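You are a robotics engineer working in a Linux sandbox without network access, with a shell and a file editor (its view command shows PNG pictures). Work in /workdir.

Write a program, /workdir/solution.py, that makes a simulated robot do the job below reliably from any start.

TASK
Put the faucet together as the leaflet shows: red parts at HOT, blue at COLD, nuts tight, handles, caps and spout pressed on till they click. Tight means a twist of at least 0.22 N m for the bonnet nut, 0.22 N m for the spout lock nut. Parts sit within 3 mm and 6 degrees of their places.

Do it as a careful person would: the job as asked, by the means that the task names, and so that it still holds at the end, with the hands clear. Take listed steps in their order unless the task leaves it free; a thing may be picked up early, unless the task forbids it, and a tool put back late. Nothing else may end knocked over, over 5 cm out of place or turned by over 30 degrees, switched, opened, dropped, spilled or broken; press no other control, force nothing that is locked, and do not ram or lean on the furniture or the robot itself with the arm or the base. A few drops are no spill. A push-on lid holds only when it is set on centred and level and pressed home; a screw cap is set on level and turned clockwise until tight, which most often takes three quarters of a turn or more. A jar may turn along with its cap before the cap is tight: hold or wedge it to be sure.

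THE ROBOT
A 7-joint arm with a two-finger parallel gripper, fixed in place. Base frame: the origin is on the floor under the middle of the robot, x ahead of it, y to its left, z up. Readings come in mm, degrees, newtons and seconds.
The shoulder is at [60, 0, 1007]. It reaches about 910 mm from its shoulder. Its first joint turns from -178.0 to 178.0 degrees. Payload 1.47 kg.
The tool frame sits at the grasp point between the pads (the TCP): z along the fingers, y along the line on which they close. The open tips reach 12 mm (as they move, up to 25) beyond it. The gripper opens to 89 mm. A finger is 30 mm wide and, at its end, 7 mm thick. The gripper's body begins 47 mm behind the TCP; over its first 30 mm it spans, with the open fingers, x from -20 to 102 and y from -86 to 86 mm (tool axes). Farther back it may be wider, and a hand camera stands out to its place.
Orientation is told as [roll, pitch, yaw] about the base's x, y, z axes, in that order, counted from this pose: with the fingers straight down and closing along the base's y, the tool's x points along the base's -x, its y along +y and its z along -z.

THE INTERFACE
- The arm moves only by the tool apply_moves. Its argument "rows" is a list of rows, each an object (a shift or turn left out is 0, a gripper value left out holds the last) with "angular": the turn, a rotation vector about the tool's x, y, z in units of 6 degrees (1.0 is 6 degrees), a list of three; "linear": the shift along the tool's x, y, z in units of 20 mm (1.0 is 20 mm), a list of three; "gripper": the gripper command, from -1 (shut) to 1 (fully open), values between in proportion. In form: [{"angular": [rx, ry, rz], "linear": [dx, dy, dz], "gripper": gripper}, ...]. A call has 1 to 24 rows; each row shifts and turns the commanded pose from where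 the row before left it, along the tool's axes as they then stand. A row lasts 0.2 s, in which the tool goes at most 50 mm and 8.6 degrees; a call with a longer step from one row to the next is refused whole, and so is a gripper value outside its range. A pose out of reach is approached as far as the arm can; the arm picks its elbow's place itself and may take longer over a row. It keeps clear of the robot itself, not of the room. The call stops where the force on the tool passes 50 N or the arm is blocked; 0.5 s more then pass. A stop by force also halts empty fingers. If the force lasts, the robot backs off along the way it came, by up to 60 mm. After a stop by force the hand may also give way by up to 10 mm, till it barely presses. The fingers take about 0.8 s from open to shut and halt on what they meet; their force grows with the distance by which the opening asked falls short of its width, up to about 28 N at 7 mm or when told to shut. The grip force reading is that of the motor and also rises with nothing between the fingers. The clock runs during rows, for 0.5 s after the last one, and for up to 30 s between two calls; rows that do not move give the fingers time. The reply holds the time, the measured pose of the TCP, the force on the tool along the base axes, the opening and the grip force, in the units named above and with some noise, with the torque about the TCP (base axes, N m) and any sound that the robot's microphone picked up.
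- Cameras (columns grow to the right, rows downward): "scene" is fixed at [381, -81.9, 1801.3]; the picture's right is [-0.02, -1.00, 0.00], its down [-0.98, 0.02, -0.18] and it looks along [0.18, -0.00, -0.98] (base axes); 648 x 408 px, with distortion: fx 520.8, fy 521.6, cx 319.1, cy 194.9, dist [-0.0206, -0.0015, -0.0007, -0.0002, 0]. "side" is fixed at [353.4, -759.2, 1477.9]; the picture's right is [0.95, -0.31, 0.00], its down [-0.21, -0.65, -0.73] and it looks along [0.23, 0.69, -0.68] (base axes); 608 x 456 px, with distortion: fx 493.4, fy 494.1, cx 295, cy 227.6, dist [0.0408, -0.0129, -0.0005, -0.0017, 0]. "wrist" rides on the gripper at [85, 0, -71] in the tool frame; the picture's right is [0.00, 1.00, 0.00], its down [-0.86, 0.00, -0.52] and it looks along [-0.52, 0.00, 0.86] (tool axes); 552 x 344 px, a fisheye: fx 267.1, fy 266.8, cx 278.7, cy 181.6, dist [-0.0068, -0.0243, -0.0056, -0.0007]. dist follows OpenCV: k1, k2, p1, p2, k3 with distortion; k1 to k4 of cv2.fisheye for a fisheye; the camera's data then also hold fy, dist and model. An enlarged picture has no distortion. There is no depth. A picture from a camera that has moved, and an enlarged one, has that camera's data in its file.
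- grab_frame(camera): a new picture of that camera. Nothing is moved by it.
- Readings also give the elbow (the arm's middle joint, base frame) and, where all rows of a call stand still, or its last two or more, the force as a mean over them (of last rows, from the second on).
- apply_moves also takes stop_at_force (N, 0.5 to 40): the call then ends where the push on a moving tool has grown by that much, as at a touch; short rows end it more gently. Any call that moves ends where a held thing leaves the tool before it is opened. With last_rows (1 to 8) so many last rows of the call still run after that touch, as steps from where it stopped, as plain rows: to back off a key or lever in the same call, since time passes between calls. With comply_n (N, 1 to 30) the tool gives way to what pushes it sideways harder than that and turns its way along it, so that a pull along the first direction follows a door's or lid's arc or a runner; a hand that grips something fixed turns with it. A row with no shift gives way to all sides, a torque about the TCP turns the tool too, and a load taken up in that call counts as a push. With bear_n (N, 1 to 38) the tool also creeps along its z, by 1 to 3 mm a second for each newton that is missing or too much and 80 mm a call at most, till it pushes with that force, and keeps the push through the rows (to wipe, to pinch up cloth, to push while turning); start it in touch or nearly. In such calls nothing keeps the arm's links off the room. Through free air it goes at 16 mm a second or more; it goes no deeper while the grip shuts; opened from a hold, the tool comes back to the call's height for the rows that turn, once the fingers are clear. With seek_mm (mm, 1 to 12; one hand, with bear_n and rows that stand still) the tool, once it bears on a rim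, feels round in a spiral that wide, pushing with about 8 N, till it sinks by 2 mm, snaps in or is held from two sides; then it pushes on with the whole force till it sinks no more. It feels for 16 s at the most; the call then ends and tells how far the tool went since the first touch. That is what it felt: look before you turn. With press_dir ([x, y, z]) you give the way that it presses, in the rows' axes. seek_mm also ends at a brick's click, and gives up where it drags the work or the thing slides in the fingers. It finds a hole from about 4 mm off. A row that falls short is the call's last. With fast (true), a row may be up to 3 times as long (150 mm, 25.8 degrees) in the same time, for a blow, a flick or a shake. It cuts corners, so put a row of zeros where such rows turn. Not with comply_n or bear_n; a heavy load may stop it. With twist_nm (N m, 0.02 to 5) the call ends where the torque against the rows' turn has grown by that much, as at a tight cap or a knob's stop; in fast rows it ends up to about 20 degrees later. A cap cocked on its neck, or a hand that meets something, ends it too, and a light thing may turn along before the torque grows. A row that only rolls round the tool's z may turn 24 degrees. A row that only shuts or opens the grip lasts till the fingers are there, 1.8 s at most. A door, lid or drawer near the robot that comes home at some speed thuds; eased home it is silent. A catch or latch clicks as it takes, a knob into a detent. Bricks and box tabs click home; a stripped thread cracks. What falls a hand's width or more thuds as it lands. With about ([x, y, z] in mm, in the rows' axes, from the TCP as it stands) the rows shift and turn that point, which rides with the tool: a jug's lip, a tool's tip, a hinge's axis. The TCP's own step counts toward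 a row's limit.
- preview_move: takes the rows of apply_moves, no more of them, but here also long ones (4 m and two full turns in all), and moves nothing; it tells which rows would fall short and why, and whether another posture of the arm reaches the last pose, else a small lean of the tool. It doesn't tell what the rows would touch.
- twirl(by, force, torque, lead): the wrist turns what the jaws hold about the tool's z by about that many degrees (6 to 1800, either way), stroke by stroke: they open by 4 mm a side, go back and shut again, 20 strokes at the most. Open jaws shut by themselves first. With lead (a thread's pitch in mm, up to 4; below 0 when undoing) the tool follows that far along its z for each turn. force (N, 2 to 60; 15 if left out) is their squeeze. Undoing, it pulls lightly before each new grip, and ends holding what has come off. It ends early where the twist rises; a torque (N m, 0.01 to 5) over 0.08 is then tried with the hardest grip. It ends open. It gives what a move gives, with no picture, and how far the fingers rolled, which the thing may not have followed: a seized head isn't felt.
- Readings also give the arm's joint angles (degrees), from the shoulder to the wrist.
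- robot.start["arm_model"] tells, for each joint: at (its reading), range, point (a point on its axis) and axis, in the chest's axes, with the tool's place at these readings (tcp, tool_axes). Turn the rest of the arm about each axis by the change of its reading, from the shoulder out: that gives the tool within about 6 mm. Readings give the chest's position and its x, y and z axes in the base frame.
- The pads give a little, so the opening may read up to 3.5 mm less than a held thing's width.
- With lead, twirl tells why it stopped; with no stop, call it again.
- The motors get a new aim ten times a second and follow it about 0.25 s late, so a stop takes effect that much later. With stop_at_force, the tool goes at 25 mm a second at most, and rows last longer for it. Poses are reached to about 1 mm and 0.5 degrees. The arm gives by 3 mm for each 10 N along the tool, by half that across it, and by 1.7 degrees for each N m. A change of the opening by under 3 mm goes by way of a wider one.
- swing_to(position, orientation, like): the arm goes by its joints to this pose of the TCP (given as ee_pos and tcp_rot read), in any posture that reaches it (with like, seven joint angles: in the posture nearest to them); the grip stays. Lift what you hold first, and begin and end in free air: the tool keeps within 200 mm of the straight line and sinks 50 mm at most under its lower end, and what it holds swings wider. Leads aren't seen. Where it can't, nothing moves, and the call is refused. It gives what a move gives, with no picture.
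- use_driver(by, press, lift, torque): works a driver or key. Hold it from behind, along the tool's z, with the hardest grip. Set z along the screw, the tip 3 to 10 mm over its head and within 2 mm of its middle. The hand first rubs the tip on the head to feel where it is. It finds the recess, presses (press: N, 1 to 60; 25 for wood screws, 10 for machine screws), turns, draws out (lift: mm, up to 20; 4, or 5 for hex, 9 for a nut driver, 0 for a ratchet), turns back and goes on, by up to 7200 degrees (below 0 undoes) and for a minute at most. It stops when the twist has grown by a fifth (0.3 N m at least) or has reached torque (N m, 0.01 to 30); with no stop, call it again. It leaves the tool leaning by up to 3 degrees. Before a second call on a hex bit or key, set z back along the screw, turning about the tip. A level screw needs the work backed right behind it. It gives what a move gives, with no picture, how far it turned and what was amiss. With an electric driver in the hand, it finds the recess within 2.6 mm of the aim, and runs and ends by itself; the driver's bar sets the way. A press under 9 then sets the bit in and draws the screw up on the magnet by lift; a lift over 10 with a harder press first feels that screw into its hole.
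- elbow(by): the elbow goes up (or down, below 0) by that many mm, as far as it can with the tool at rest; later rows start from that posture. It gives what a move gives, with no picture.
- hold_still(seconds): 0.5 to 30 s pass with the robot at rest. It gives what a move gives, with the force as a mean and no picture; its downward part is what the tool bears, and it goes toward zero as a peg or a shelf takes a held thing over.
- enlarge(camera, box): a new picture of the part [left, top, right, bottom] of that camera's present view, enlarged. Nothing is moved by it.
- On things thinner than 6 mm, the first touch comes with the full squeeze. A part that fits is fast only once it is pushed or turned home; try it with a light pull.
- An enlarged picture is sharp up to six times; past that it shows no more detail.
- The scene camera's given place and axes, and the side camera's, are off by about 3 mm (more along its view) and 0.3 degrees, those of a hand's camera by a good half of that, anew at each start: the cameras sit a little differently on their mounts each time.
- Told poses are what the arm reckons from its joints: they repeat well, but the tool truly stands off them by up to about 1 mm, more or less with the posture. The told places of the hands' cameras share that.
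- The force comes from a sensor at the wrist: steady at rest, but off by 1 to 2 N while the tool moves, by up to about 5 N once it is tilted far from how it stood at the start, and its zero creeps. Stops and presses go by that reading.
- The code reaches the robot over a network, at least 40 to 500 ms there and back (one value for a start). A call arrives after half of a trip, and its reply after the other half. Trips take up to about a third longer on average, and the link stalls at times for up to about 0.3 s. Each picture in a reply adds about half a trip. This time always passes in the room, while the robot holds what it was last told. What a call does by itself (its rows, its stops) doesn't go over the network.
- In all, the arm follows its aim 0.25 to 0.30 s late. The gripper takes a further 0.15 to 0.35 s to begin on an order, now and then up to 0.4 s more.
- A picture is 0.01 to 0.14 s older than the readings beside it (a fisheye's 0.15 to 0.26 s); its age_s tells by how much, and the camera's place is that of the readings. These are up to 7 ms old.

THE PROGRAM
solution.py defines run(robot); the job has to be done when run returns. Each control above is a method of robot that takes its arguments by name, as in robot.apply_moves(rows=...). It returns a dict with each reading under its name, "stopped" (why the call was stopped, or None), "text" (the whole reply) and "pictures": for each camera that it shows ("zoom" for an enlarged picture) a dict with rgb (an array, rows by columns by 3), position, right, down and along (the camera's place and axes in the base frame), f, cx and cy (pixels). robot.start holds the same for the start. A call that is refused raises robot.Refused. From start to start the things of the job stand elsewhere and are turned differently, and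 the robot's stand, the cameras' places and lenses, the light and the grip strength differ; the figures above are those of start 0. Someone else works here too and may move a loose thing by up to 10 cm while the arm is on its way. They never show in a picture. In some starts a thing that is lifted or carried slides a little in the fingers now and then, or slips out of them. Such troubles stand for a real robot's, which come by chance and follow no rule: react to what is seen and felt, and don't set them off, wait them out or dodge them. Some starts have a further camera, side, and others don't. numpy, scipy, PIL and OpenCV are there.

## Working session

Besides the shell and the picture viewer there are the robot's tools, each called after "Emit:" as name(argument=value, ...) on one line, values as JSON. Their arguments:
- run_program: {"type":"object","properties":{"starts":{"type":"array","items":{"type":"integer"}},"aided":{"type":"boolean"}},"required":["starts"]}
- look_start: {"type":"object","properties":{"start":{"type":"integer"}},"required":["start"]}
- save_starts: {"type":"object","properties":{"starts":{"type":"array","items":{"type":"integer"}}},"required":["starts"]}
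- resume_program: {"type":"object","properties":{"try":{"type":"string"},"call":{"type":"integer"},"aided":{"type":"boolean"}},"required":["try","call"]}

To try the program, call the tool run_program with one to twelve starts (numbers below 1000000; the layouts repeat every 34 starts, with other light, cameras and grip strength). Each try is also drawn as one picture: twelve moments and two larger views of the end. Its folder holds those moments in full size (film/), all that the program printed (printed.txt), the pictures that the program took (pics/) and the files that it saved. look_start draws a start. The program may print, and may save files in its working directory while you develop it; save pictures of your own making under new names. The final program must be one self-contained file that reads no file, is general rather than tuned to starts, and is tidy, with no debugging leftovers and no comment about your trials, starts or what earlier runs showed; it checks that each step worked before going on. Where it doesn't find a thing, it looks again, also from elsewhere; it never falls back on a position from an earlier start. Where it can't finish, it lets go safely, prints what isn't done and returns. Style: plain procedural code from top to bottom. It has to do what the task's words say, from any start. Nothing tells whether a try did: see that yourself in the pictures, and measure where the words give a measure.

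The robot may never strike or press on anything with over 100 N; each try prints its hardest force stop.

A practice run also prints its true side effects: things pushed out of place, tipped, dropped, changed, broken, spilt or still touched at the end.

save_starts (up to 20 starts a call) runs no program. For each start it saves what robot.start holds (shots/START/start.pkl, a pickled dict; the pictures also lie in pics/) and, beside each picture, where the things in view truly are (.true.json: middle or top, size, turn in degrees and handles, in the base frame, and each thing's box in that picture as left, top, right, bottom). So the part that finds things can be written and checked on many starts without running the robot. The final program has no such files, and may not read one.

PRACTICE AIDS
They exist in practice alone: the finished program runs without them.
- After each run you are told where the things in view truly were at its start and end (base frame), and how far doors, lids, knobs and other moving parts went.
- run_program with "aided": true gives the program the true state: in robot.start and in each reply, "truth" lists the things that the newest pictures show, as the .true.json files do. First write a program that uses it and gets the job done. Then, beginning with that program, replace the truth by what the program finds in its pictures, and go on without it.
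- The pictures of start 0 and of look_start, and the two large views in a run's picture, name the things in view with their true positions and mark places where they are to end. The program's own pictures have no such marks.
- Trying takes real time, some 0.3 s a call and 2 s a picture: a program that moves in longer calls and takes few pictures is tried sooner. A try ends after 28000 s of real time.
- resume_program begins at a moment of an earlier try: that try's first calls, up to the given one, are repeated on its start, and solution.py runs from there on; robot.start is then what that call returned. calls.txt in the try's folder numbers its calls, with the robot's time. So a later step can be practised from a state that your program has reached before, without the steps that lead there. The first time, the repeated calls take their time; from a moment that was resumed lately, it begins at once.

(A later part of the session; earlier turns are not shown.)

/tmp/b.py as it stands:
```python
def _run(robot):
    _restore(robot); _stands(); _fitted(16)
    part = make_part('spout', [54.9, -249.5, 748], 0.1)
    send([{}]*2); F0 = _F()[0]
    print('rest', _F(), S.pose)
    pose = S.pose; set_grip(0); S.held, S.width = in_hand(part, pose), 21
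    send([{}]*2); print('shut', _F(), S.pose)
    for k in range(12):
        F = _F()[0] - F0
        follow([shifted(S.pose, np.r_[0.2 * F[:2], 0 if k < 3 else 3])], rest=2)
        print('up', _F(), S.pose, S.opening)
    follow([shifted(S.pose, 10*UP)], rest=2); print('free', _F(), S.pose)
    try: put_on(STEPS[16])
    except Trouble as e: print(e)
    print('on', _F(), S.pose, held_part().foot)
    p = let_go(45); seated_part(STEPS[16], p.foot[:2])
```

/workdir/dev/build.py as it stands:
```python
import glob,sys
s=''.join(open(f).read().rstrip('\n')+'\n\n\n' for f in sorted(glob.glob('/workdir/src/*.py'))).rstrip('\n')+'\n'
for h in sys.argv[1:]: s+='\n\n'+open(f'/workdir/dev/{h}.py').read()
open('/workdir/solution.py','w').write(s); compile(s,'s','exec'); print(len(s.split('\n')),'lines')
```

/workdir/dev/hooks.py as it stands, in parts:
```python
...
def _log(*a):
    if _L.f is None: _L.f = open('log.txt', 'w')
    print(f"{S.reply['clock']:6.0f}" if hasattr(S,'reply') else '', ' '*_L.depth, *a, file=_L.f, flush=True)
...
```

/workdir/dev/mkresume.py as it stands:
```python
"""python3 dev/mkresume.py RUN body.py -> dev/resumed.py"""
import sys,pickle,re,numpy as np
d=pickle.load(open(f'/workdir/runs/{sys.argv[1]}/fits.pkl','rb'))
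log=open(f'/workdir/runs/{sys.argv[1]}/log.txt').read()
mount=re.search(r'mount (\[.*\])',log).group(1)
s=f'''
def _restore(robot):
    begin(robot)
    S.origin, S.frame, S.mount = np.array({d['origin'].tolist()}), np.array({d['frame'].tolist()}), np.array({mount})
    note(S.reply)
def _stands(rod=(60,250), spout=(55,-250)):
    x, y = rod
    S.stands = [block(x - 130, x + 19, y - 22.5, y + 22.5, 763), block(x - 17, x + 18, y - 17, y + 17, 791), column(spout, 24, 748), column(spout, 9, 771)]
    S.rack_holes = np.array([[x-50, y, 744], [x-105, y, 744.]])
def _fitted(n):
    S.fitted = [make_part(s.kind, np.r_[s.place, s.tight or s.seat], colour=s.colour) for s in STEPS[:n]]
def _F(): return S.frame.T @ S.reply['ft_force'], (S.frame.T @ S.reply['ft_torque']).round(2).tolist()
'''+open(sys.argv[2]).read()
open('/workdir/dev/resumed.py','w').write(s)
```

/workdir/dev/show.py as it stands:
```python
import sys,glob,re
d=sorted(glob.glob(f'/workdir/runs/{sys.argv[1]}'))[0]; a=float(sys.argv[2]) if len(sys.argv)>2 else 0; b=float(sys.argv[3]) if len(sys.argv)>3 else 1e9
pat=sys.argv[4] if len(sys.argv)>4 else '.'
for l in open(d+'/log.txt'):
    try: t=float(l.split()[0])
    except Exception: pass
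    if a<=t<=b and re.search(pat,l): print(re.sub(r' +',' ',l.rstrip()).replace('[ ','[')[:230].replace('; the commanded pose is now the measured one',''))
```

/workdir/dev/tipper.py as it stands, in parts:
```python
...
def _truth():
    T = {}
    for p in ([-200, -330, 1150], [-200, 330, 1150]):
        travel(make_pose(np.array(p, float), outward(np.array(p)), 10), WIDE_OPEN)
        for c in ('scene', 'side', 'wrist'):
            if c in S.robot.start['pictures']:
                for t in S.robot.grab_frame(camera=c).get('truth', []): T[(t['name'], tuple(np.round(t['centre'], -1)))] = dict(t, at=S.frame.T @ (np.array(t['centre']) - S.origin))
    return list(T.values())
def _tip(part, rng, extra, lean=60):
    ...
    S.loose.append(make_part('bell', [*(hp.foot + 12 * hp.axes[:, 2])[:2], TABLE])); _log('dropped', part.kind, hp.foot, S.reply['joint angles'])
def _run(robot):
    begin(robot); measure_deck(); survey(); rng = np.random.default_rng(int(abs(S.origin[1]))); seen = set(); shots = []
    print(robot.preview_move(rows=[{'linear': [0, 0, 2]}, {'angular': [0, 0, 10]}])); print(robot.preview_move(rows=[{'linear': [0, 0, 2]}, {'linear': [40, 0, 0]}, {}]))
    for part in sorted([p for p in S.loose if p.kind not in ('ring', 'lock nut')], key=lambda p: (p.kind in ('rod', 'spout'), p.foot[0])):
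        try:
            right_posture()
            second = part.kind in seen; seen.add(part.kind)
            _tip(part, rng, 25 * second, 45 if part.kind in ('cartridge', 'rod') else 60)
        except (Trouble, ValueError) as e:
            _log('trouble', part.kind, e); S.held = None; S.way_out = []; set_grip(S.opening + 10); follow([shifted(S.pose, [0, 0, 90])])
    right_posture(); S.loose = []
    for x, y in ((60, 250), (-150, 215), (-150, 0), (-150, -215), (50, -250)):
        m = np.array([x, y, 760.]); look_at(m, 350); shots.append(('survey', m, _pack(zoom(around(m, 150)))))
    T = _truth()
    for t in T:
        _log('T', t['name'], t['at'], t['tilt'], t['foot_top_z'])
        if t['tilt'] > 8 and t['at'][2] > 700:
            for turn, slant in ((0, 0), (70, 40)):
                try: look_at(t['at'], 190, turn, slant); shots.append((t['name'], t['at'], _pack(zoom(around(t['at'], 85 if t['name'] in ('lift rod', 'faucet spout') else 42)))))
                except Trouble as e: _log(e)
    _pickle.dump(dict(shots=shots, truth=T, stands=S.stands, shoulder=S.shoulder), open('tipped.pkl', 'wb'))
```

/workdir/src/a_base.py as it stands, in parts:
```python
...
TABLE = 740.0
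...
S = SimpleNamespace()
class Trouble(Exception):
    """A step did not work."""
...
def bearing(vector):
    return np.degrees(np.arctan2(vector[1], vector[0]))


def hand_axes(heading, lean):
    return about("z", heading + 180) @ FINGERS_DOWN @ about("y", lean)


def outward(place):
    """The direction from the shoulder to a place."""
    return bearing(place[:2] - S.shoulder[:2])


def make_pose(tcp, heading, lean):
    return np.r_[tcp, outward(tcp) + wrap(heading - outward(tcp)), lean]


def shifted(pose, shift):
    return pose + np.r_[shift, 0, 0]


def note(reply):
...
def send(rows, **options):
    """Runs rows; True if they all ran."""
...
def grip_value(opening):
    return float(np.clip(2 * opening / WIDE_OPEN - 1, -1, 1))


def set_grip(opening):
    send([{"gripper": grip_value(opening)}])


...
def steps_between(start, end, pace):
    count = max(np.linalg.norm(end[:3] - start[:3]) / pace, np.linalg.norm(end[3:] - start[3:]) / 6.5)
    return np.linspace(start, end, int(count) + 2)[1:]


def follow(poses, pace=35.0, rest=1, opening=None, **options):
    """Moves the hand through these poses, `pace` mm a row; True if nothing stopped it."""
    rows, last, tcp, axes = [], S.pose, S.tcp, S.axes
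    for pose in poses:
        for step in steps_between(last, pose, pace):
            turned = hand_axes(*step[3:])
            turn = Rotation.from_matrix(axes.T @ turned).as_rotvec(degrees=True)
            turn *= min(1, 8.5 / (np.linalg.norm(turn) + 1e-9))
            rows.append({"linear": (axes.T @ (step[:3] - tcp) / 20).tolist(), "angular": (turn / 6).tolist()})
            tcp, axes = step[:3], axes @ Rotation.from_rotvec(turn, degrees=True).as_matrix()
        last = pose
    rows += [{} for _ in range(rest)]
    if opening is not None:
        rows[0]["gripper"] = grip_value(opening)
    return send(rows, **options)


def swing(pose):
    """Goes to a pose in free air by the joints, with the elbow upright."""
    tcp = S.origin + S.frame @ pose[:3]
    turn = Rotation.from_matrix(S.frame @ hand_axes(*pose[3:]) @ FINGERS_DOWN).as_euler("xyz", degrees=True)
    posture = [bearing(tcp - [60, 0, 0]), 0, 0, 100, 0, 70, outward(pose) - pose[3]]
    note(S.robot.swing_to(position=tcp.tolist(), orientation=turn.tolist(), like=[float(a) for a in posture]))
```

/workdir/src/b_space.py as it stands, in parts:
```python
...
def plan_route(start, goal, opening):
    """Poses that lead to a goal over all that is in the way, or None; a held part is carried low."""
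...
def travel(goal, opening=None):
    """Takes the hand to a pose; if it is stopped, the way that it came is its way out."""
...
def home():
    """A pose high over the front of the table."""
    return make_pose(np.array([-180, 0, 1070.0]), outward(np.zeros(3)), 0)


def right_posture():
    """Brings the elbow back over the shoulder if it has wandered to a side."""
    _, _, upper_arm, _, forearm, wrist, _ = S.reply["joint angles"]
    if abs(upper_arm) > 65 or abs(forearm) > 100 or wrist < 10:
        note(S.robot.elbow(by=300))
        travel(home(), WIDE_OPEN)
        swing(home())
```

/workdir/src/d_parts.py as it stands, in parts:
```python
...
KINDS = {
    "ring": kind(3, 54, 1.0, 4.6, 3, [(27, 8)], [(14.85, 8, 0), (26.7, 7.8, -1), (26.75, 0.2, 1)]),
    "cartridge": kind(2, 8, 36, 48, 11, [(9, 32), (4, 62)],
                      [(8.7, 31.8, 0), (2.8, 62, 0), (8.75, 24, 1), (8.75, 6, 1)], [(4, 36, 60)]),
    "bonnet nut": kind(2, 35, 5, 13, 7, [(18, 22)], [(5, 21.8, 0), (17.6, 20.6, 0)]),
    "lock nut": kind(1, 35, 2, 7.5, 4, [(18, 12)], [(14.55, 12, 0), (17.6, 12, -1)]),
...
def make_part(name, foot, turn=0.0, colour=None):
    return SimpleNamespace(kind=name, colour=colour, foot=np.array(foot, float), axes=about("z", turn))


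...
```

Emit:
run_program(starts=[12,5], aided=true)

```text
start 12: the program ran to its end; ended at 294 s after 137 calls; force stops 0; side effects: none; picture: runs/026_start12/film.png
truly, at the start (base frame, mm): base ring middle [391.0, 452.0, 744.0], turned 123.0 degrees; base ring middle [495.0, 197.0, 744.0], turned -134.0 degrees; base ring middle [722.0, 46.0, 744.0], turned -147.0 degrees; red cartridge middle [410.0, 576.0, 771.0], turned 89.0 degrees; tall trim bell middle [318.0, 399.0, 757.0], turned -67.0 degrees; blue cartridge middle [430.0, 404.0, 771.0], turned 51.0 degrees; tall trim bell middle [606.0, 184.0, 757.0], turned 144.0 degrees; low spout collar middle [578.0, 273.0, 751.0], turned -56.0 degrees; lift rod middle [491.0, 605.0, 805.0], turned -45.0 degrees; bonnet nut middle [417.0, 328.0, 751.0], turned 169.0 degrees; cross handle middle [490.0, 508.0, 753.0], turned 21.0 degrees; red index cap middle [476.0, 379.0, 747.0], turned 145.0 degrees; bonnet nut middle [555.0, 132.0, 751.0], turned -93.0 degrees; cross handle middle [680.0, 122.0, 753.0], turned -24.0 degrees; blue index cap middle [629.0, 241.0, 747.0], turned -60.0 degrees; spout lock nut middle [525.0, 326.0, 746.0], turned 70.0 degrees
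truly, at the end (base frame, mm): base ring middle [393.0, 453.0, 744.0], turned 123.0 degrees; base ring middle [495.0, 197.0, 744.0], turned -134.0 degrees; base ring middle [722.0, 46.0, 744.0], turned -147.0 degrees; red cartridge middle [410.0, 576.0, 771.0], turned 89.0 degrees; tall trim bell middle [395.0, 400.0, 763.0], turned -88.0 degrees; blue cartridge middle [680.0, 199.0, 749.0], turned 160.0 degrees; tall trim bell middle [664.0, 142.0, 763.0], turned 172.0 degrees; low spout collar middle [561.0, 279.0, 764.0], turned -47.0 degrees; lift rod middle [491.0, 605.0, 805.0], turned -45.0 degrees; bonnet nut middle [314.0, 433.0, 751.0], turned 76.0 degrees; cross handle middle [490.0, 508.0, 753.0], turned 21.0 degrees; red index cap middle [455.0, 328.0, 747.0], turned 145.0 degrees; bonnet nut middle [492.0, 293.0, 758.0], turned -2.0 degrees; cross handle middle [683.0, 110.0, 753.0], turned -15.0 degrees; blue index cap middle [537.0, 235.0, 747.0], turned -105.0 degrees; spout lock nut middle [525.0, 326.0, 746.0], turned 70.0 degrees
rom here)', 'would fall short': 'row 2, 3 (row 2: the arm is stretched; short by 751.0 mm and 0.0 degrees; no clear posture reaches the last pose from here)', 'truth': [{'name': 'base ring', 'centre': [391.0, 452.0, 744.0], 'size': [54.0, 54.0, 8.0], 'yaw': 123.0, 'tilt': 0, 'foot_top_z': [740.0, 748.0]}, {'name': 'base ring', 'centre': [495.0, 197.0, 744.0], 'size': [54.0, 54.0, 8.0], 'yaw': -134.0, 'tilt': 0, 'foot_top_z': [740.0, 748.0]}, {'name': 'base ring', 'centre': [722.0, 46.0, 744.0], 'size': [54.0, 54.0, 8.0], 'yaw': -147.0, 'tilt': 0, 'foot_top_z': [740.0, 748.0]}, {'name': 'red cartridge', 'centre': [410.0, 576.0, 771.0], 'size': [18.0, 18.0, 62.0], 'yaw': 89.0, 'tilt': 0, 'foot_top_z': [740.0, 802.0]}, {'name':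 'tall trim bell', 'centre': [318.0, 399.0, 757.0], 'size': [52.0, 52.0, 35.0], 'yaw': -67.0, 'tilt': 0, 'foot_top_z': [740.0, 775.0]}, {'name': 'blue cartridge', 'centre': [430.0, 404.0, 771.0], 'size': [18.0, 18.0, 62.0], 'yaw': 51.0, 'tilt': 0, 'foot_top_z': [740.0, 802.0]}, {'name': 'tall trim bell', 'centre': [606.0, 184.0, 757.0], 'size': [52.0, 52.0, 35.0], 'yaw': 144.0, 'tilt': 0, 'foot_top_z': [740.0, 775.0]}, {'name': 'low spout collar', 'centre': [578.0, 273.0, 751.0], 'size': [52.0, 52.0, 22.0], 'yaw': -56.0, 'tilt': 0, 'foot_top_z': [740.0, 762.0]}, {'name': 'lift rod', 'centre': [491.0, 605.0, 805.0], 'size': [15.0, 15.0, 122.0], 'yaw': -45.0, 'tilt': 0, 'foot_top_z': [744.0, 866.0]}, {'name': 'bonnet nut', 'centre': [417.0, 328.0, 751.0], 'size': [36.0, 36.0, 22.0], 'yaw': 169.0, 'tilt': 0, 'foot_top_z': [740.0, 762.0]}, {'name': 'cross handle', 'centre': [490.0, 508.0, 753.0], 'size': [56.0, 56.0, 26.0], 'yaw': 21.0, 'tilt': 0, 'foot_top_z': [740.0, 766.0]}, {'name': 'red index cap', 'centre': [476.0, 379.0, 747.0], 'size': [18.0, 18.0, 14.0], 'yaw': 145.0, 'tilt': 0, 'foot_top_z': [740.0, 754.0]}, {'name': 'bonnet nut', 'centre': [555.0, 132.0, 751.0], 'size': [36.0, 36.0, 22.0], 'yaw': -93.0, 'tilt': 0, 'foot_top_z': [740.0, 762.0]}, {'name': 'cross handle', 'centre': [680.0, 122.0, 753.0], 'size': [56.0, 56.0, 26.0], 'yaw': -24.0, 'tilt': 0, 'foot_top_z': [740.0, 766.0]}, {'name': 'blue index cap', 'centre': [629.0, 241.0, 747.0], 'size': [18.0, 18.0, 14.0], 'yaw': -60.0, 'tilt': 0, 'foot_top_z': [740.0, 754.0]}, {'name': 'spout lock nut', 'centre': [525.0, 326.0, 746.0], 'size': [36.0, 36.0, 12.0], 'yaw': 70.0, 'tilt': 0, 'foot_top_z': [740.0, 752.0]}], 'pictures': {}}
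CRASH Trouble('the arm was stopped on its way')

start 5: the program ran to its end; ended at 274 s after 133 calls; force stops 0; side effects: none; picture: runs/026_start5/film.png
truly, at the start (base frame, mm): base ring middle [342.0, 509.0, 744.0], turned -179.0 degrees; base ring middle [442.0, 315.0, 744.0], turned 32.0 degrees; base ring middle [677.0, 80.0, 744.0], turned -40.0 degrees; red cartridge middle [521.0, 557.0, 771.0], turned -154.0 degrees; tall trim bell middle [300.0, 422.0, 757.0], turned -48.0 degrees; blue cartridge middle [339.0, 375.0, 771.0], turned 42.0 degrees; tall trim bell middle [709.0, 169.0, 757.0], turned 149.0 degrees; low spout collar middle [603.0, 263.0, 751.0], turned -9.0 degrees; lift rod middle [491.0, 605.0, 805.0], turned -45.0 degrees; bonnet nut middle [346.0, 317.0, 751.0], turned 143.0 degrees; cross handle middle [456.0, 461.0, 753.0], turned 161.0 degrees; red index cap middle [527.0, 394.0, 747.0], turned -30.0 degrees; bonnet nut middle [534.0, 162.0, 751.0], turned 133.0 degrees; cross handle middle [605.0, 126.0, 753.0], turned 18.0 degrees; blue index cap middle [480.0, 267.0, 747.0], turned 142.0 degrees; spout lock nut middle [544.0, 318.0, 746.0], turned 80.0 degrees
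truly, at the end (base frame, mm): base ring middle [342.0, 509.0, 744.0], turned -179.0 degrees; base ring middle [442.0, 315.0, 744.0], turned 32.0 degrees; base ring middle [677.0, 80.0, 744.0], turned -40.0 degrees; red cartridge middle [521.0, 557.0, 771.0], turned -154.0 degrees; tall trim bell middle [473.0, 392.0, 763.0], turned 6.0 degrees; blue cartridge middle [638.0, 221.0, 749.0], turned 168.0 degrees; tall trim bell middle [686.0, 142.0, 757.0], turned -74.0 degrees; low spout collar middle [343.0, 422.0, 751.0], turned -96.0 degrees; lift rod middle [491.0, 605.0, 805.0], turned -45.0 degrees; bonnet nut middle [463.0, 429.0, 751.0], turned -76.0 degrees; cross handle middle [561.0, 264.0, 753.0], turned -59.0 degrees; red index cap middle [527.0, 394.0, 747.0], turned -30.0 degrees; bonnet nut middle [512.0, 233.0, 751.0], turned 55.0 degrees; cross handle middle [651.0, 185.0, 753.0], turned 52.0 degrees; blue index cap middle [480.0, 267.0, 747.0], turned 142.0 degrees; spout lock nut middle [516.0, 331.0, 746.0], turned 75.0 degrees
from here)', 'would fall short': 'row 2, 3 (row 2: the arm is stretched; short by 751.0 mm and 0.0 degrees; no clear posture reaches the last pose from here)', 'truth': [{'name': 'base ring', 'centre': [342.0, 509.0, 744.0], 'size': [54.0, 54.0, 8.0], 'yaw': -179.0, 'tilt': 0, 'foot_top_z': [740.0, 748.0]}, {'name': 'base ring', 'centre': [442.0, 315.0, 744.0], 'size': [54.0, 54.0, 8.0], 'yaw': 32.0, 'tilt': 0, 'foot_top_z': [740.0, 748.0]}, {'name': 'base ring', 'centre': [677.0, 80.0, 744.0], 'size': [54.0, 54.0, 8.0], 'yaw': -40.0, 'tilt': 0, 'foot_top_z': [740.0, 748.0]}, {'name': 'red cartridge', 'centre': [521.0, 557.0, 771.0], 'size': [18.0, 18.0, 62.0], 'yaw': -154.0, 'tilt': 0, 'foot_top_z': [740.0, 802.0]}, {'name':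 'tall trim bell', 'centre': [300.0, 422.0, 757.0], 'size': [52.0, 52.0, 35.0], 'yaw': -48.0, 'tilt': 0, 'foot_top_z': [740.0, 775.0]}, {'name': 'blue cartridge', 'centre': [339.0, 375.0, 771.0], 'size': [18.0, 18.0, 62.0], 'yaw': 42.0, 'tilt': 0, 'foot_top_z': [740.0, 802.0]}, {'name': 'tall trim bell', 'centre': [709.0, 169.0, 757.0], 'size': [52.0, 52.0, 35.0], 'yaw': 149.0, 'tilt': 0, 'foot_top_z': [740.0, 775.0]}, {'name': 'low spout collar', 'centre': [603.0, 263.0, 751.0], 'size': [52.0, 52.0, 22.0], 'yaw': -9.0, 'tilt': 0, 'foot_top_z': [740.0, 762.0]}, {'name': 'lift rod', 'centre': [491.0, 605.0, 805.0], 'size': [15.0, 15.0, 122.0], 'yaw': -45.0, 'tilt': 0, 'foot_top_z': [744.0, 866.0]}, {'name': 'bonnet nut', 'centre': [346.0, 317.0, 751.0], 'size': [36.0, 36.0, 22.0], 'yaw': 143.0, 'tilt': 0, 'foot_top_z': [740.0, 762.0]}, {'name': 'cross handle', 'centre': [456.0, 461.0, 753.0], 'size': [56.0, 56.0, 26.0], 'yaw': 161.0, 'tilt': 0, 'foot_top_z': [740.0, 766.0]}, {'name': 'red index cap', 'centre': [527.0, 394.0, 747.0], 'size': [18.0, 18.0, 14.0], 'yaw': -30.0, 'tilt': 0, 'foot_top_z': [740.0, 754.0]}, {'name': 'bonnet nut', 'centre': [534.0, 162.0, 751.0], 'size': [36.0, 36.0, 22.0], 'yaw': 133.0, 'tilt': 0, 'foot_top_z': [740.0, 762.0]}, {'name': 'cross handle', 'centre': [605.0, 126.0, 753.0], 'size': [56.0, 56.0, 26.0], 'yaw': 18.0, 'tilt': 0, 'foot_top_z': [740.0, 766.0]}, {'name': 'blue index cap', 'centre': [480.0, 267.0, 747.0], 'size': [18.0, 18.0, 14.0], 'yaw': 142.0, 'tilt': 0, 'foot_top_z': [740.0, 754.0]}, {'name': 'spout lock nut', 'centre': [544.0, 318.0, 746.0], 'size': [36.0, 36.0, 12.0], 'yaw': 80.0, 'tilt': 0, 'foot_top_z': [740.0, 752.0]}], 'pictures': {}}
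CRASH Trouble('the arm was stopped on its way')
```

```bash
cd /workdir; grep -o "'text': '[^']*'" runs/026_start12/printed.txt | cut -c1-250; grep -o "'would fall short': '[^']*'" runs/026_start12/printed.txt | cut -c1-80; for s in 12 5; do python3 dev/show.py 026_start$s 30 999 '!!|~|dropped|swung|swing' | cut -c1-200 | awk '{k=$2$3$4; if (k==p) c++; else c=0; p=k; if(c<1) print}' | head -24; done
```

```text
'text': 'every row is in reach'
'text': 'would fall short: row 2, 3 (row 2: the arm is stretched; short by 751.0 mm and 0.0 degrees; no clear posture reaches the last pose from here)'
'would fall short': 'row 2, 3 (row 2: the arm is stretched; short by 751.0 mm an
 64 dropped bonnet nut [-152.4 42. 762.4] [-58.2, 50.3, 78.6, 136.5, 31.7, 18.4, -109.3]
 66 ~ ['out of reach, approached as far as the arm can: row 1'] F [0.7 0.6 -0.2] open 54.9 pose [-175.6 20.3 872.3 42.8 59.9]
 70 swing from [-26.8, 12.3, 64.3, 92.8, -11.2, 81.8, 4.3]
 72 swung [28.7, 6.2, 1.9, 92.5, -0.3, 81.3, -3.4]
 96 dropped bell [-148.1 149.8 771.3] [98.1, 13.2, -29.5, 132.7, -79.5, 51.4, 136.7]
 120 dropped bonnet nut [-150.8 216.3 792.3] [122.0, 17.0, -48.4, 131.6, -74.6, 46.3, 133.9]
 143 dropped bell [-124.8 -120.7 795.2] [-9.3, 20.1, 11.9, 117.2, 77.5, 52.9, -127.8]
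 151 !! take Trouble something is in the way of the handle | pose [-143.8 -223.3 806.7 21.4 -24. ] open 69.9
 181 dropped cartridge [-65.8 -155.8 754.5] [-15.0, 30.8, 25.1, 103.8, 48.7, 38.1, -102.8]
 207 dropped collar [-101.9 -18.9 770.7] [-56.4, 68.7, 75.6, 125.6, -15.9, 17.5, -72.4]
 210 ~ ['out of reach, approached as far as the arm can: row 1'] F [0.9 0.8 -0.3] open 64.5 pose [-129.1 -39.7 872.9 37.5 59.9]
 214 swing from [6.3, 6.8, 25.9, 92.7, -3.1, 81.3, -1.6]
 215 swung [30.0, 6.2, 0.4, 92.5, -0.1, 81.3, -3.8]
 226 !! take Trouble the cap is not in the fingers | pose [-104.7 108.6 771.3 44.8 -21.9] open 0.0
 272 dropped cap [-150.3 -21.7 792.2] [-7.5, 39.6, 6.9, 106.6, -105.9, -58.3, 39.9]
 274 ~ ['out of reach, approached as far as the arm can: row 1'] F [0.8 0.5 -0.3] open 37.2 pose [-176.1 -39.8 886.1 36.3 59.9]
 ~~~~^^^^^^^
 60 dropped bonnet nut [-142.4 188.3 767.3] [-13.4, 21.9, 46.7, 130.7, 75.0, 42.9, -137.3]
 109 dropped cartridge [-79.6 -113.3 753.8] [10.6, 23.8, -2.7, 109.1, 64.5, 46.6, -112.5]
 132 dropped bell [-89.5 132.3 770.7] [15.9, 20.3, 10.4, 120.9, 80.4, 53.5, -133.4]
 155 dropped handle [-148.3 -168.7 773.6] [-30.0, 28.1, 31.7, 115.8, 72.5, 44.1, -130.0]
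 164 !! take Trouble something is in the way of the cap | pose [-183.9 19.6 779. -14.8 -21.7] open 31.5
 194 dropped collar [-144.7 271.9 770.5] [-35.4, 69.9, 77.2, 134.3, -22.2, 16.7, -69.3]
 197 ~ ['out of reach, approached as far as the arm can: row 1'] F [-0.6 -0.7 -0.2] open 65.1 pose [-157.5 239.5 872.3 67. 59.9]
 202 swing from [-30.5, 14.2, 69.4, 92.6, -13.2, 82.5, 5.9]
 204 swung [30.3, 6.1, 0.1, 92.8, 0.0, 81.0, -3.7]
 227 dropped bell [-113.3 -280.3 796.1] [71.3, 53.3, -61.9, 101.1, -25.8, 28.1, 96.1]
 253 dropped handle [-98.8 -29.1 781.1] [33.6, 57.3, -44.4, 88.0, -78.7, -86.4, 50.5]
 255 ~ ['out of reach, approached as far as the arm can: row 1'] F [-0.1 -0.5 0.2] open 63.3 pose [-114.2 -41. 896.1 38. 59.9]
 ~~~~^^^^^^^
```

```bash
cd /workdir; python3 - <<'E'
def sub(p,a,b,n=1):
    s=open(p).read(); assert s.count(a)>=1,(p,a); open(p,'w').write(s.replace(a,b) if n==0 else s.replace(a,b,n))
p='src/a_base.py'; s=open(p).read()
a=s.index('def follow('); b=s.index('def swing(')
s=s[:a]+'''def rows_through(poses, widest_turn):
    rows, tcp, axes = [], S.tcp, S.axes
    for pose in poses:
        turn = Rotation.from_matrix(axes.T @ hand_axes(*pose[3:])).as_rotvec(degrees=True)
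        turn *= min(1, widest_turn / (np.linalg.norm(turn) + 1e-9))
        rows.append({"linear": (axes.T @ (pose[:3] - tcp) / 20).tolist(), "angular": (turn / 6).tolist()})
        tcp, axes = pose[:3], axes @ Rotation.from_rotvec(turn, degrees=True).as_matrix()
    return rows


def follow(poses, pace=35.0, rest=1, opening=None, **options):
    """Moves the hand through these poses, `pace` mm a row; True if nothing stopped it."""
    steps = np.vstack([steps_between(a, b, pace) for a, b in zip([S.pose, *poses], poses)])
    rows = rows_through(steps, 8.5) + [{} for _ in range(rest)]
    if opening is not None:
        rows[0]["gripper"] = grip_value(opening)
    return send(rows, **options)


def can_follow(poses):
    """Whether the arm gets through these poses from the posture that it is in."""
    some = [poses[k] for k in np.unique(np.linspace(0, len(poses) - 1, 24).round().astype(int))]
    return "fall short" not in S.robot.preview_move(rows=rows_through(some, 180))["text"]


'''+s[b:]
open(p,'w').write(s)
p='src/b_space.py'; s=open(p).read()
a=s.index('def right_posture')
s=s[:a]+'''def can_travel(goal, opening, *then):
    """Whether there is a way to a goal, and on through further poses, that the arm can follow."""
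    route = plan_route(S.pose, goal, opening)
    return route is not None and can_follow([*route, *then])


def right_posture():
    """Brings the arm back into its upright posture if its elbow has wandered or its wrist has flipped."""
    _, _, upper_arm, _, forearm, wrist, _ = S.reply["joint angles"]
    if abs(upper_arm) < 60 and abs(forearm) < 100 and wrist > 10:
        return
    for _ in range(2):
        for x, (turn, lean) in product((-180, -100), ((0, 0), (0, 55), (S.pose[3] - outward(S.pose), S.pose[4]), (60, 30), (-60, 30))):
            place = np.array([x, np.clip(S.pose[1], -120, 120), 1060])
            pose = make_pose(place, outward(place) + turn, lean)
            if can_travel(pose, S.opening):
                travel(pose)
                swing(home())
                return
        note(S.robot.elbow(by=300))
    raise Trouble("the arm could not be brought upright")
'''
open(p,'w').write(s)
s=open('dev/tipper.py').read()
a=s.index('def _run(robot)'); open('dev/tiplib.py','w').write(s[:a])
open('/tmp/b.py','w').write('''
def _known():
    S.loose = [make_part('rod', [60, 250, 744]), make_part('spout', [54, -250, 748])]
    for t in _truth():
        k = [k for k in KINDS if k in t['name']][0]
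        if k in ('rod', 'spout'): continue
        if t['tilt'] < 5: S.loose.append(make_part(k, [*t['at'][:2], TABLE], t['yaw'] - bearing(S.frame[:, 0])))
        else: S.loose.append(make_part('bell', [*t['at'][:2], TABLE])); S.loose[-1].foot[2] = t['foot_top_z'][1] - 35; S.loose[-1].tipped = 1
        _log('K', t['name'], t['at'], t['tilt'])
def _run(robot):
    _restore(robot); _stands(); rng = np.random.default_rng(1); shots = []
    S.loose = [make_part('bell', [x, y, 775]) for x in range(-230, -60, 40) for y in range(-300, 300, 40)]
    right_posture(); _known()
    for part in sorted([p for p in S.loose if p.kind in ('cartridge', 'cap', 'rod', 'spout')], key=lambda p: (p.kind in ('rod', 'spout'), p.foot[0])):
        try:
            right_posture(); _tip(part, rng, 0, 28 if part.kind in ('cartridge', 'rod') else 40)
        except (Trouble, ValueError) as e:
            _log('trouble', part.kind, e); S.held = None; S.way_out = []; set_grip(S.opening + 10); follow([shifted(S.pose, [0, 0, 90])])
    right_posture(); S.loose = []
'''+s[s.index("    for x, y in ((60, 250)"):])
E
grep -n . runs/026_start12/calls.txt | tail -6; tail -5 runs/026_start5/calls.txt; python3 dev/mkresume.py 026_start12 /tmp/b.py; python3 dev/build.py hooks tiplib resumed
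```

```text
132:132 288.6 s elbow
133:133 289.6 s apply_moves
134:134 290.7 s apply_moves
135:135 291.7 s apply_moves
136:136 292.8 s elbow
137:137 293.8 s apply_moves
129 270.0 s apply_moves
130 270.9 s apply_moves
131 271.9 s apply_moves
132 272.9 s elbow
133 273.9 s apply_moves
1472 lines
```

Emit:
resume_program(try="026_start12", call=124, aided=true)

```text
start 12: the program ran to its end; ended at 291 s after 6 calls; force stops 0; side effects: none; picture: runs/027_start12/film.png
truly, at the start (base frame, mm): base ring middle [391.0, 452.0, 744.0], turned 123.0 degrees; base ring middle [495.0, 197.0, 744.0], turned -134.0 degrees; base ring middle [722.0, 46.0, 744.0], turned -147.0 degrees; red cartridge middle [410.0, 576.0, 771.0], turned 89.0 degrees; tall trim bell middle [318.0, 399.0, 757.0], turned -67.0 degrees; blue cartridge middle [430.0, 404.0, 771.0], turned 51.0 degrees; tall trim bell middle [606.0, 184.0, 757.0], turned 144.0 degrees; low spout collar middle [578.0, 273.0, 751.0], turned -56.0 degrees; lift rod middle [491.0, 605.0, 805.0], turned -45.0 degrees; bonnet nut middle [417.0, 328.0, 751.0], turned 169.0 degrees; cross handle middle [490.0, 508.0, 753.0], turned 21.0 degrees; red index cap middle [476.0, 379.0, 747.0], turned 145.0 degrees; bonnet nut middle [555.0, 132.0, 751.0], turned -93.0 degrees; cross handle middle [680.0, 122.0, 753.0], turned -24.0 degrees; blue index cap middle [629.0, 241.0, 747.0], turned -60.0 degrees; spout lock nut middle [525.0, 326.0, 746.0], turned 70.0 degrees
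truly, at the end (base frame, mm): base ring middle [393.0, 453.0, 744.0], turned 123.0 degrees; base ring middle [495.0, 197.0, 744.0], turned -134.0 degrees; base ring middle [722.0, 46.0, 744.0], turned -147.0 degrees; red cartridge middle [410.0, 576.0, 771.0], turned 89.0 degrees; tall trim bell middle [395.0, 400.0, 763.0], turned -88.0 degrees; blue cartridge middle [680.0, 199.0, 749.0], turned 160.0 degrees; tall trim bell middle [664.0, 142.0, 763.0], turned 172.0 degrees; low spout collar middle [561.0, 279.0, 764.0], turned -47.0 degrees; lift rod middle [491.0, 605.0, 805.0], turned -45.0 degrees; bonnet nut middle [314.0, 433.0, 751.0], turned 76.0 degrees; cross handle middle [490.0, 508.0, 753.0], turned 21.0 degrees; red index cap middle [455.0, 328.0, 747.0], turned 145.0 degrees; bonnet nut middle [492.0, 293.0, 758.0], turned -2.0 degrees; cross handle middle [683.0, 110.0, 753.0], turned -15.0 degrees; blue index cap middle [537.0, 235.0, 747.0], turned -105.0 degrees; spout lock nut middle [525.0, 326.0, 746.0], turned 70.0 degrees
CRASH Trouble('no free way for the hand')
```

```bash
cd /workdir; python3 dev/show.py 027_start12 0 999 '!!|~|dropped|swung|swing| T |END|CRASH|Error' | cut -c1-170 | head -60;  python3 dev/mkresume.py 026_start5 /tmp/b.py; python3 dev/build.py hooks tiplib resumed; sed -n 116,126p runs/026_start5/calls.txt
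```

```text
 286 swing from [27.3, -9.5, 1.3, 119.0, -175.3, -15.4, 174.7]
 290 swung [30.6, 6.0, -0.2, 92.9, -0.1, 81.0, -3.8]
 290 CRASH Traceback (most recent call last):
 ~~~~^^^^^^^
 ~~~~~~^^
 ~~~~~~^^
 ~~~~~~^^^^^^^^^^^^^^^^^^^^^^^^^^^^^^^^^^^^^^^^^^^^^^^^^^^^^^^^^^^^^^^^^^^^
 290 END real 222 calls 4 fitted 0
1472 lines
116 254.7 s elbow
117 258.1 s apply_moves
118 259.0 s apply_moves
119 260.1 s apply_moves
120 261.1 s elbow
121 262.2 s apply_moves
122 263.2 s apply_moves
123 264.1 s apply_moves
124 265.1 s elbow
125 266.1 s apply_moves
126 267.0 s apply_moves
```

```bash
cd /workdir; sed -i 's/(\[-200, -330, 1150\], \[-200, 330, 1150\])/([-260, -200, 1060], [-260, 220, 1060])/' dev/tiplib.py dev/tipper.py; python3 dev/mkresume.py 026_start12 /tmp/b.py; python3 dev/build.py hooks tiplib resumed
```

```text
1472 lines
```

Emit:
resume_program(try="026_start12", call=124, aided=true)

```text
start 12: the program ran to its end; ended at 390 s after 51 calls; force stops 0; side effects: none; picture: runs/028_start12/film.png
truly, at the start (base frame, mm): base ring middle [391.0, 452.0, 744.0], turned 123.0 degrees; base ring middle [495.0, 197.0, 744.0], turned -134.0 degrees; base ring middle [722.0, 46.0, 744.0], turned -147.0 degrees; red cartridge middle [410.0, 576.0, 771.0], turned 89.0 degrees; tall trim bell middle [318.0, 399.0, 757.0], turned -67.0 degrees; blue cartridge middle [430.0, 404.0, 771.0], turned 51.0 degrees; tall trim bell middle [606.0, 184.0, 757.0], turned 144.0 degrees; low spout collar middle [578.0, 273.0, 751.0], turned -56.0 degrees; lift rod middle [491.0, 605.0, 805.0], turned -45.0 degrees; bonnet nut middle [417.0, 328.0, 751.0], turned 169.0 degrees; cross handle middle [490.0, 508.0, 753.0], turned 21.0 degrees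; red index cap middle [476.0, 379.0, 747.0], turned 145.0 degrees; bonnet nut middle [555.0, 132.0, 751.0], turned -93.0 degrees; cross handle middle [680.0, 122.0, 753.0], turned -24.0 degrees; blue index cap middle [629.0, 241.0, 747.0], turned -60.0 degrees; spout lock nut middle [525.0, 326.0, 746.0], turned 70.0 degrees
truly, at the end (base frame, mm): base ring middle [352.0, 525.0, 744.0], turned 95.0 degrees; base ring middle [495.0, 197.0, 744.0], turned -134.0 degrees; base ring middle [722.0, 46.0, 744.0], turned -147.0 degrees; red cartridge middle [410.0, 576.0, 771.0], turned 89.0 degrees; tall trim bell middle [344.0, 412.0, 764.0], turned -32.0 degrees; blue cartridge middle [683.0, 213.0, 749.0], turned 170.0 degrees; tall trim bell middle [664.0, 142.0, 763.0], turned 172.0 degrees; low spout collar middle [561.0, 279.0, 764.0], turned -47.0 degrees; lift rod middle [692.0, 152.0, 746.0], turned 54.0 degrees; bonnet nut middle [310.0, 434.0, 751.0], turned 78.0 degrees; cross handle middle [490.0, 505.0, 753.0], turned 42.0 degrees; red index cap middle [455.0, 328.0, 747.0], turned 145.0 degrees; bonnet nut middle [492.0, 293.0, 758.0], turned -2.0 degrees; cross handle middle [683.0, 110.0, 753.0], turned -15.0 degrees; blue index cap middle [537.0, 235.0, 747.0], turned -105.0 degrees; spout lock nut middle [525.0, 326.0, 746.0], turned 70.0 degrees
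```

```bash
cd /workdir; python3 dev/show.py 028_start12 0 999 '!!|~|dropped|swung|swing| T |END|CRASH|Error' | cut -c1-150 | head -50;  python3 dev/mkresume.py 026_start5 /tmp/b.py; python3 dev/build.py hooks tiplib resumed
```

```text
 286 swing from [26.8, -9.5, 1.9, 119.0, -175.8, -15.5, 175.6]
 290 swung [30.6, 6.1, -0.1, 92.8, -0.2, 81.1, -3.7]
 335 dropped spout [-171.8 160.4 753. ] [30.3, 5.3, 17.6, 113.4, 8.3, 56.5, -62.5]
 367 dropped rod [-98.5 -267. 752.7] [51.3, 27.7, -31.9, 99.2, -14.8, 43.7, 71.0]
 390 END real 74 calls 42 fitted 0
1472 lines
```

Emit:
resume_program(try="026_start5", call=115, aided=true)

```text
start 5: the program ran to its end; ended at 259 s after 6 calls; force stops 0; side effects: none; picture: runs/029_start5/film.png
truly, at the start (base frame, mm): base ring middle [342.0, 509.0, 744.0], turned -179.0 degrees; base ring middle [442.0, 315.0, 744.0], turned 32.0 degrees; base ring middle [677.0, 80.0, 744.0], turned -40.0 degrees; red cartridge middle [521.0, 557.0, 771.0], turned -154.0 degrees; tall trim bell middle [300.0, 422.0, 757.0], turned -48.0 degrees; blue cartridge middle [339.0, 375.0, 771.0], turned 42.0 degrees; tall trim bell middle [709.0, 169.0, 757.0], turned 149.0 degrees; low spout collar middle [603.0, 263.0, 751.0], turned -9.0 degrees; lift rod middle [491.0, 605.0, 805.0], turned -45.0 degrees; bonnet nut middle [346.0, 317.0, 751.0], turned 143.0 degrees; cross handle middle [456.0, 461.0, 753.0], turned 161.0 degrees; red index cap middle [527.0, 394.0, 747.0], turned -30.0 degrees; bonnet nut middle [534.0, 162.0, 751.0], turned 133.0 degrees; cross handle middle [605.0, 126.0, 753.0], turned 18.0 degrees; blue index cap middle [480.0, 267.0, 747.0], turned 142.0 degrees; spout lock nut middle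 [544.0, 318.0, 746.0], turned 80.0 degrees
truly, at the end (base frame, mm): base ring middle [342.0, 509.0, 744.0], turned -179.0 degrees; base ring middle [442.0, 315.0, 744.0], turned 32.0 degrees; base ring middle [677.0, 80.0, 744.0], turned -40.0 degrees; red cartridge middle [521.0, 557.0, 771.0], turned -154.0 degrees; tall trim bell middle [473.0, 392.0, 763.0], turned 6.0 degrees; blue cartridge middle [638.0, 221.0, 749.0], turned 168.0 degrees; tall trim bell middle [686.0, 142.0, 757.0], turned -74.0 degrees; low spout collar middle [343.0, 422.0, 751.0], turned -96.0 degrees; lift rod middle [491.0, 605.0, 805.0], turned -45.0 degrees; bonnet nut middle [463.0, 429.0, 751.0], turned -76.0 degrees; cross handle middle [561.0, 264.0, 753.0], turned -59.0 degrees; red index cap middle [527.0, 394.0, 747.0], turned -30.0 degrees; bonnet nut middle [512.0, 233.0, 751.0], turned 55.0 degrees; cross handle middle [651.0, 185.0, 753.0], turned 52.0 degrees; blue index cap middle [480.0, 267.0, 747.0], turned 142.0 degrees; spout lock nut middle [516.0, 331.0, 746.0], turned 75.0 degrees
CRASH Refused('it found no way there; nothing moved')
```

```bash
cd /workdir; python3 dev/show.py 029_start5 0 999 '!!|~|dropped|swung|swing| T |END|CRASH|Error' | cut -c1-150 | head -50
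```

```text
 259 swing from [13.8, -7.8, 6.4, 118.0, -157.9, -15.8, 155.8]
 259 !! swing Refused it found no way there; nothing moved | pose [-180. -40.8 1061.1 -18.7 55.2] open 63.3
 259 CRASH Traceback (most recent call last):
 ~~~~^^^^^^^
 ~~~~~~~~~~~~~^^
 swing(home())
 ~~~~~^^^^^^^^
 ~^^^^^^^^^
 File "solution.py", line 146, in swing
 note(S.robot.swing_to(position=tcp.tolist(), orientation=turn.tolist(), like=[float(a) for a in posture]))
 ~~~~~~~~~~~~~~~~^^^^^^^^^^^^^^^^^^^^^^^^^^^^^^^^^^^^^^^^^^^^^^^^^^^^^^^^^^^^^^^^^^^^^^^^^^^^^^^^^^^^
 ~~~~~~~~~~~~^^
 259 END real 161 calls 3 fitted 0
```

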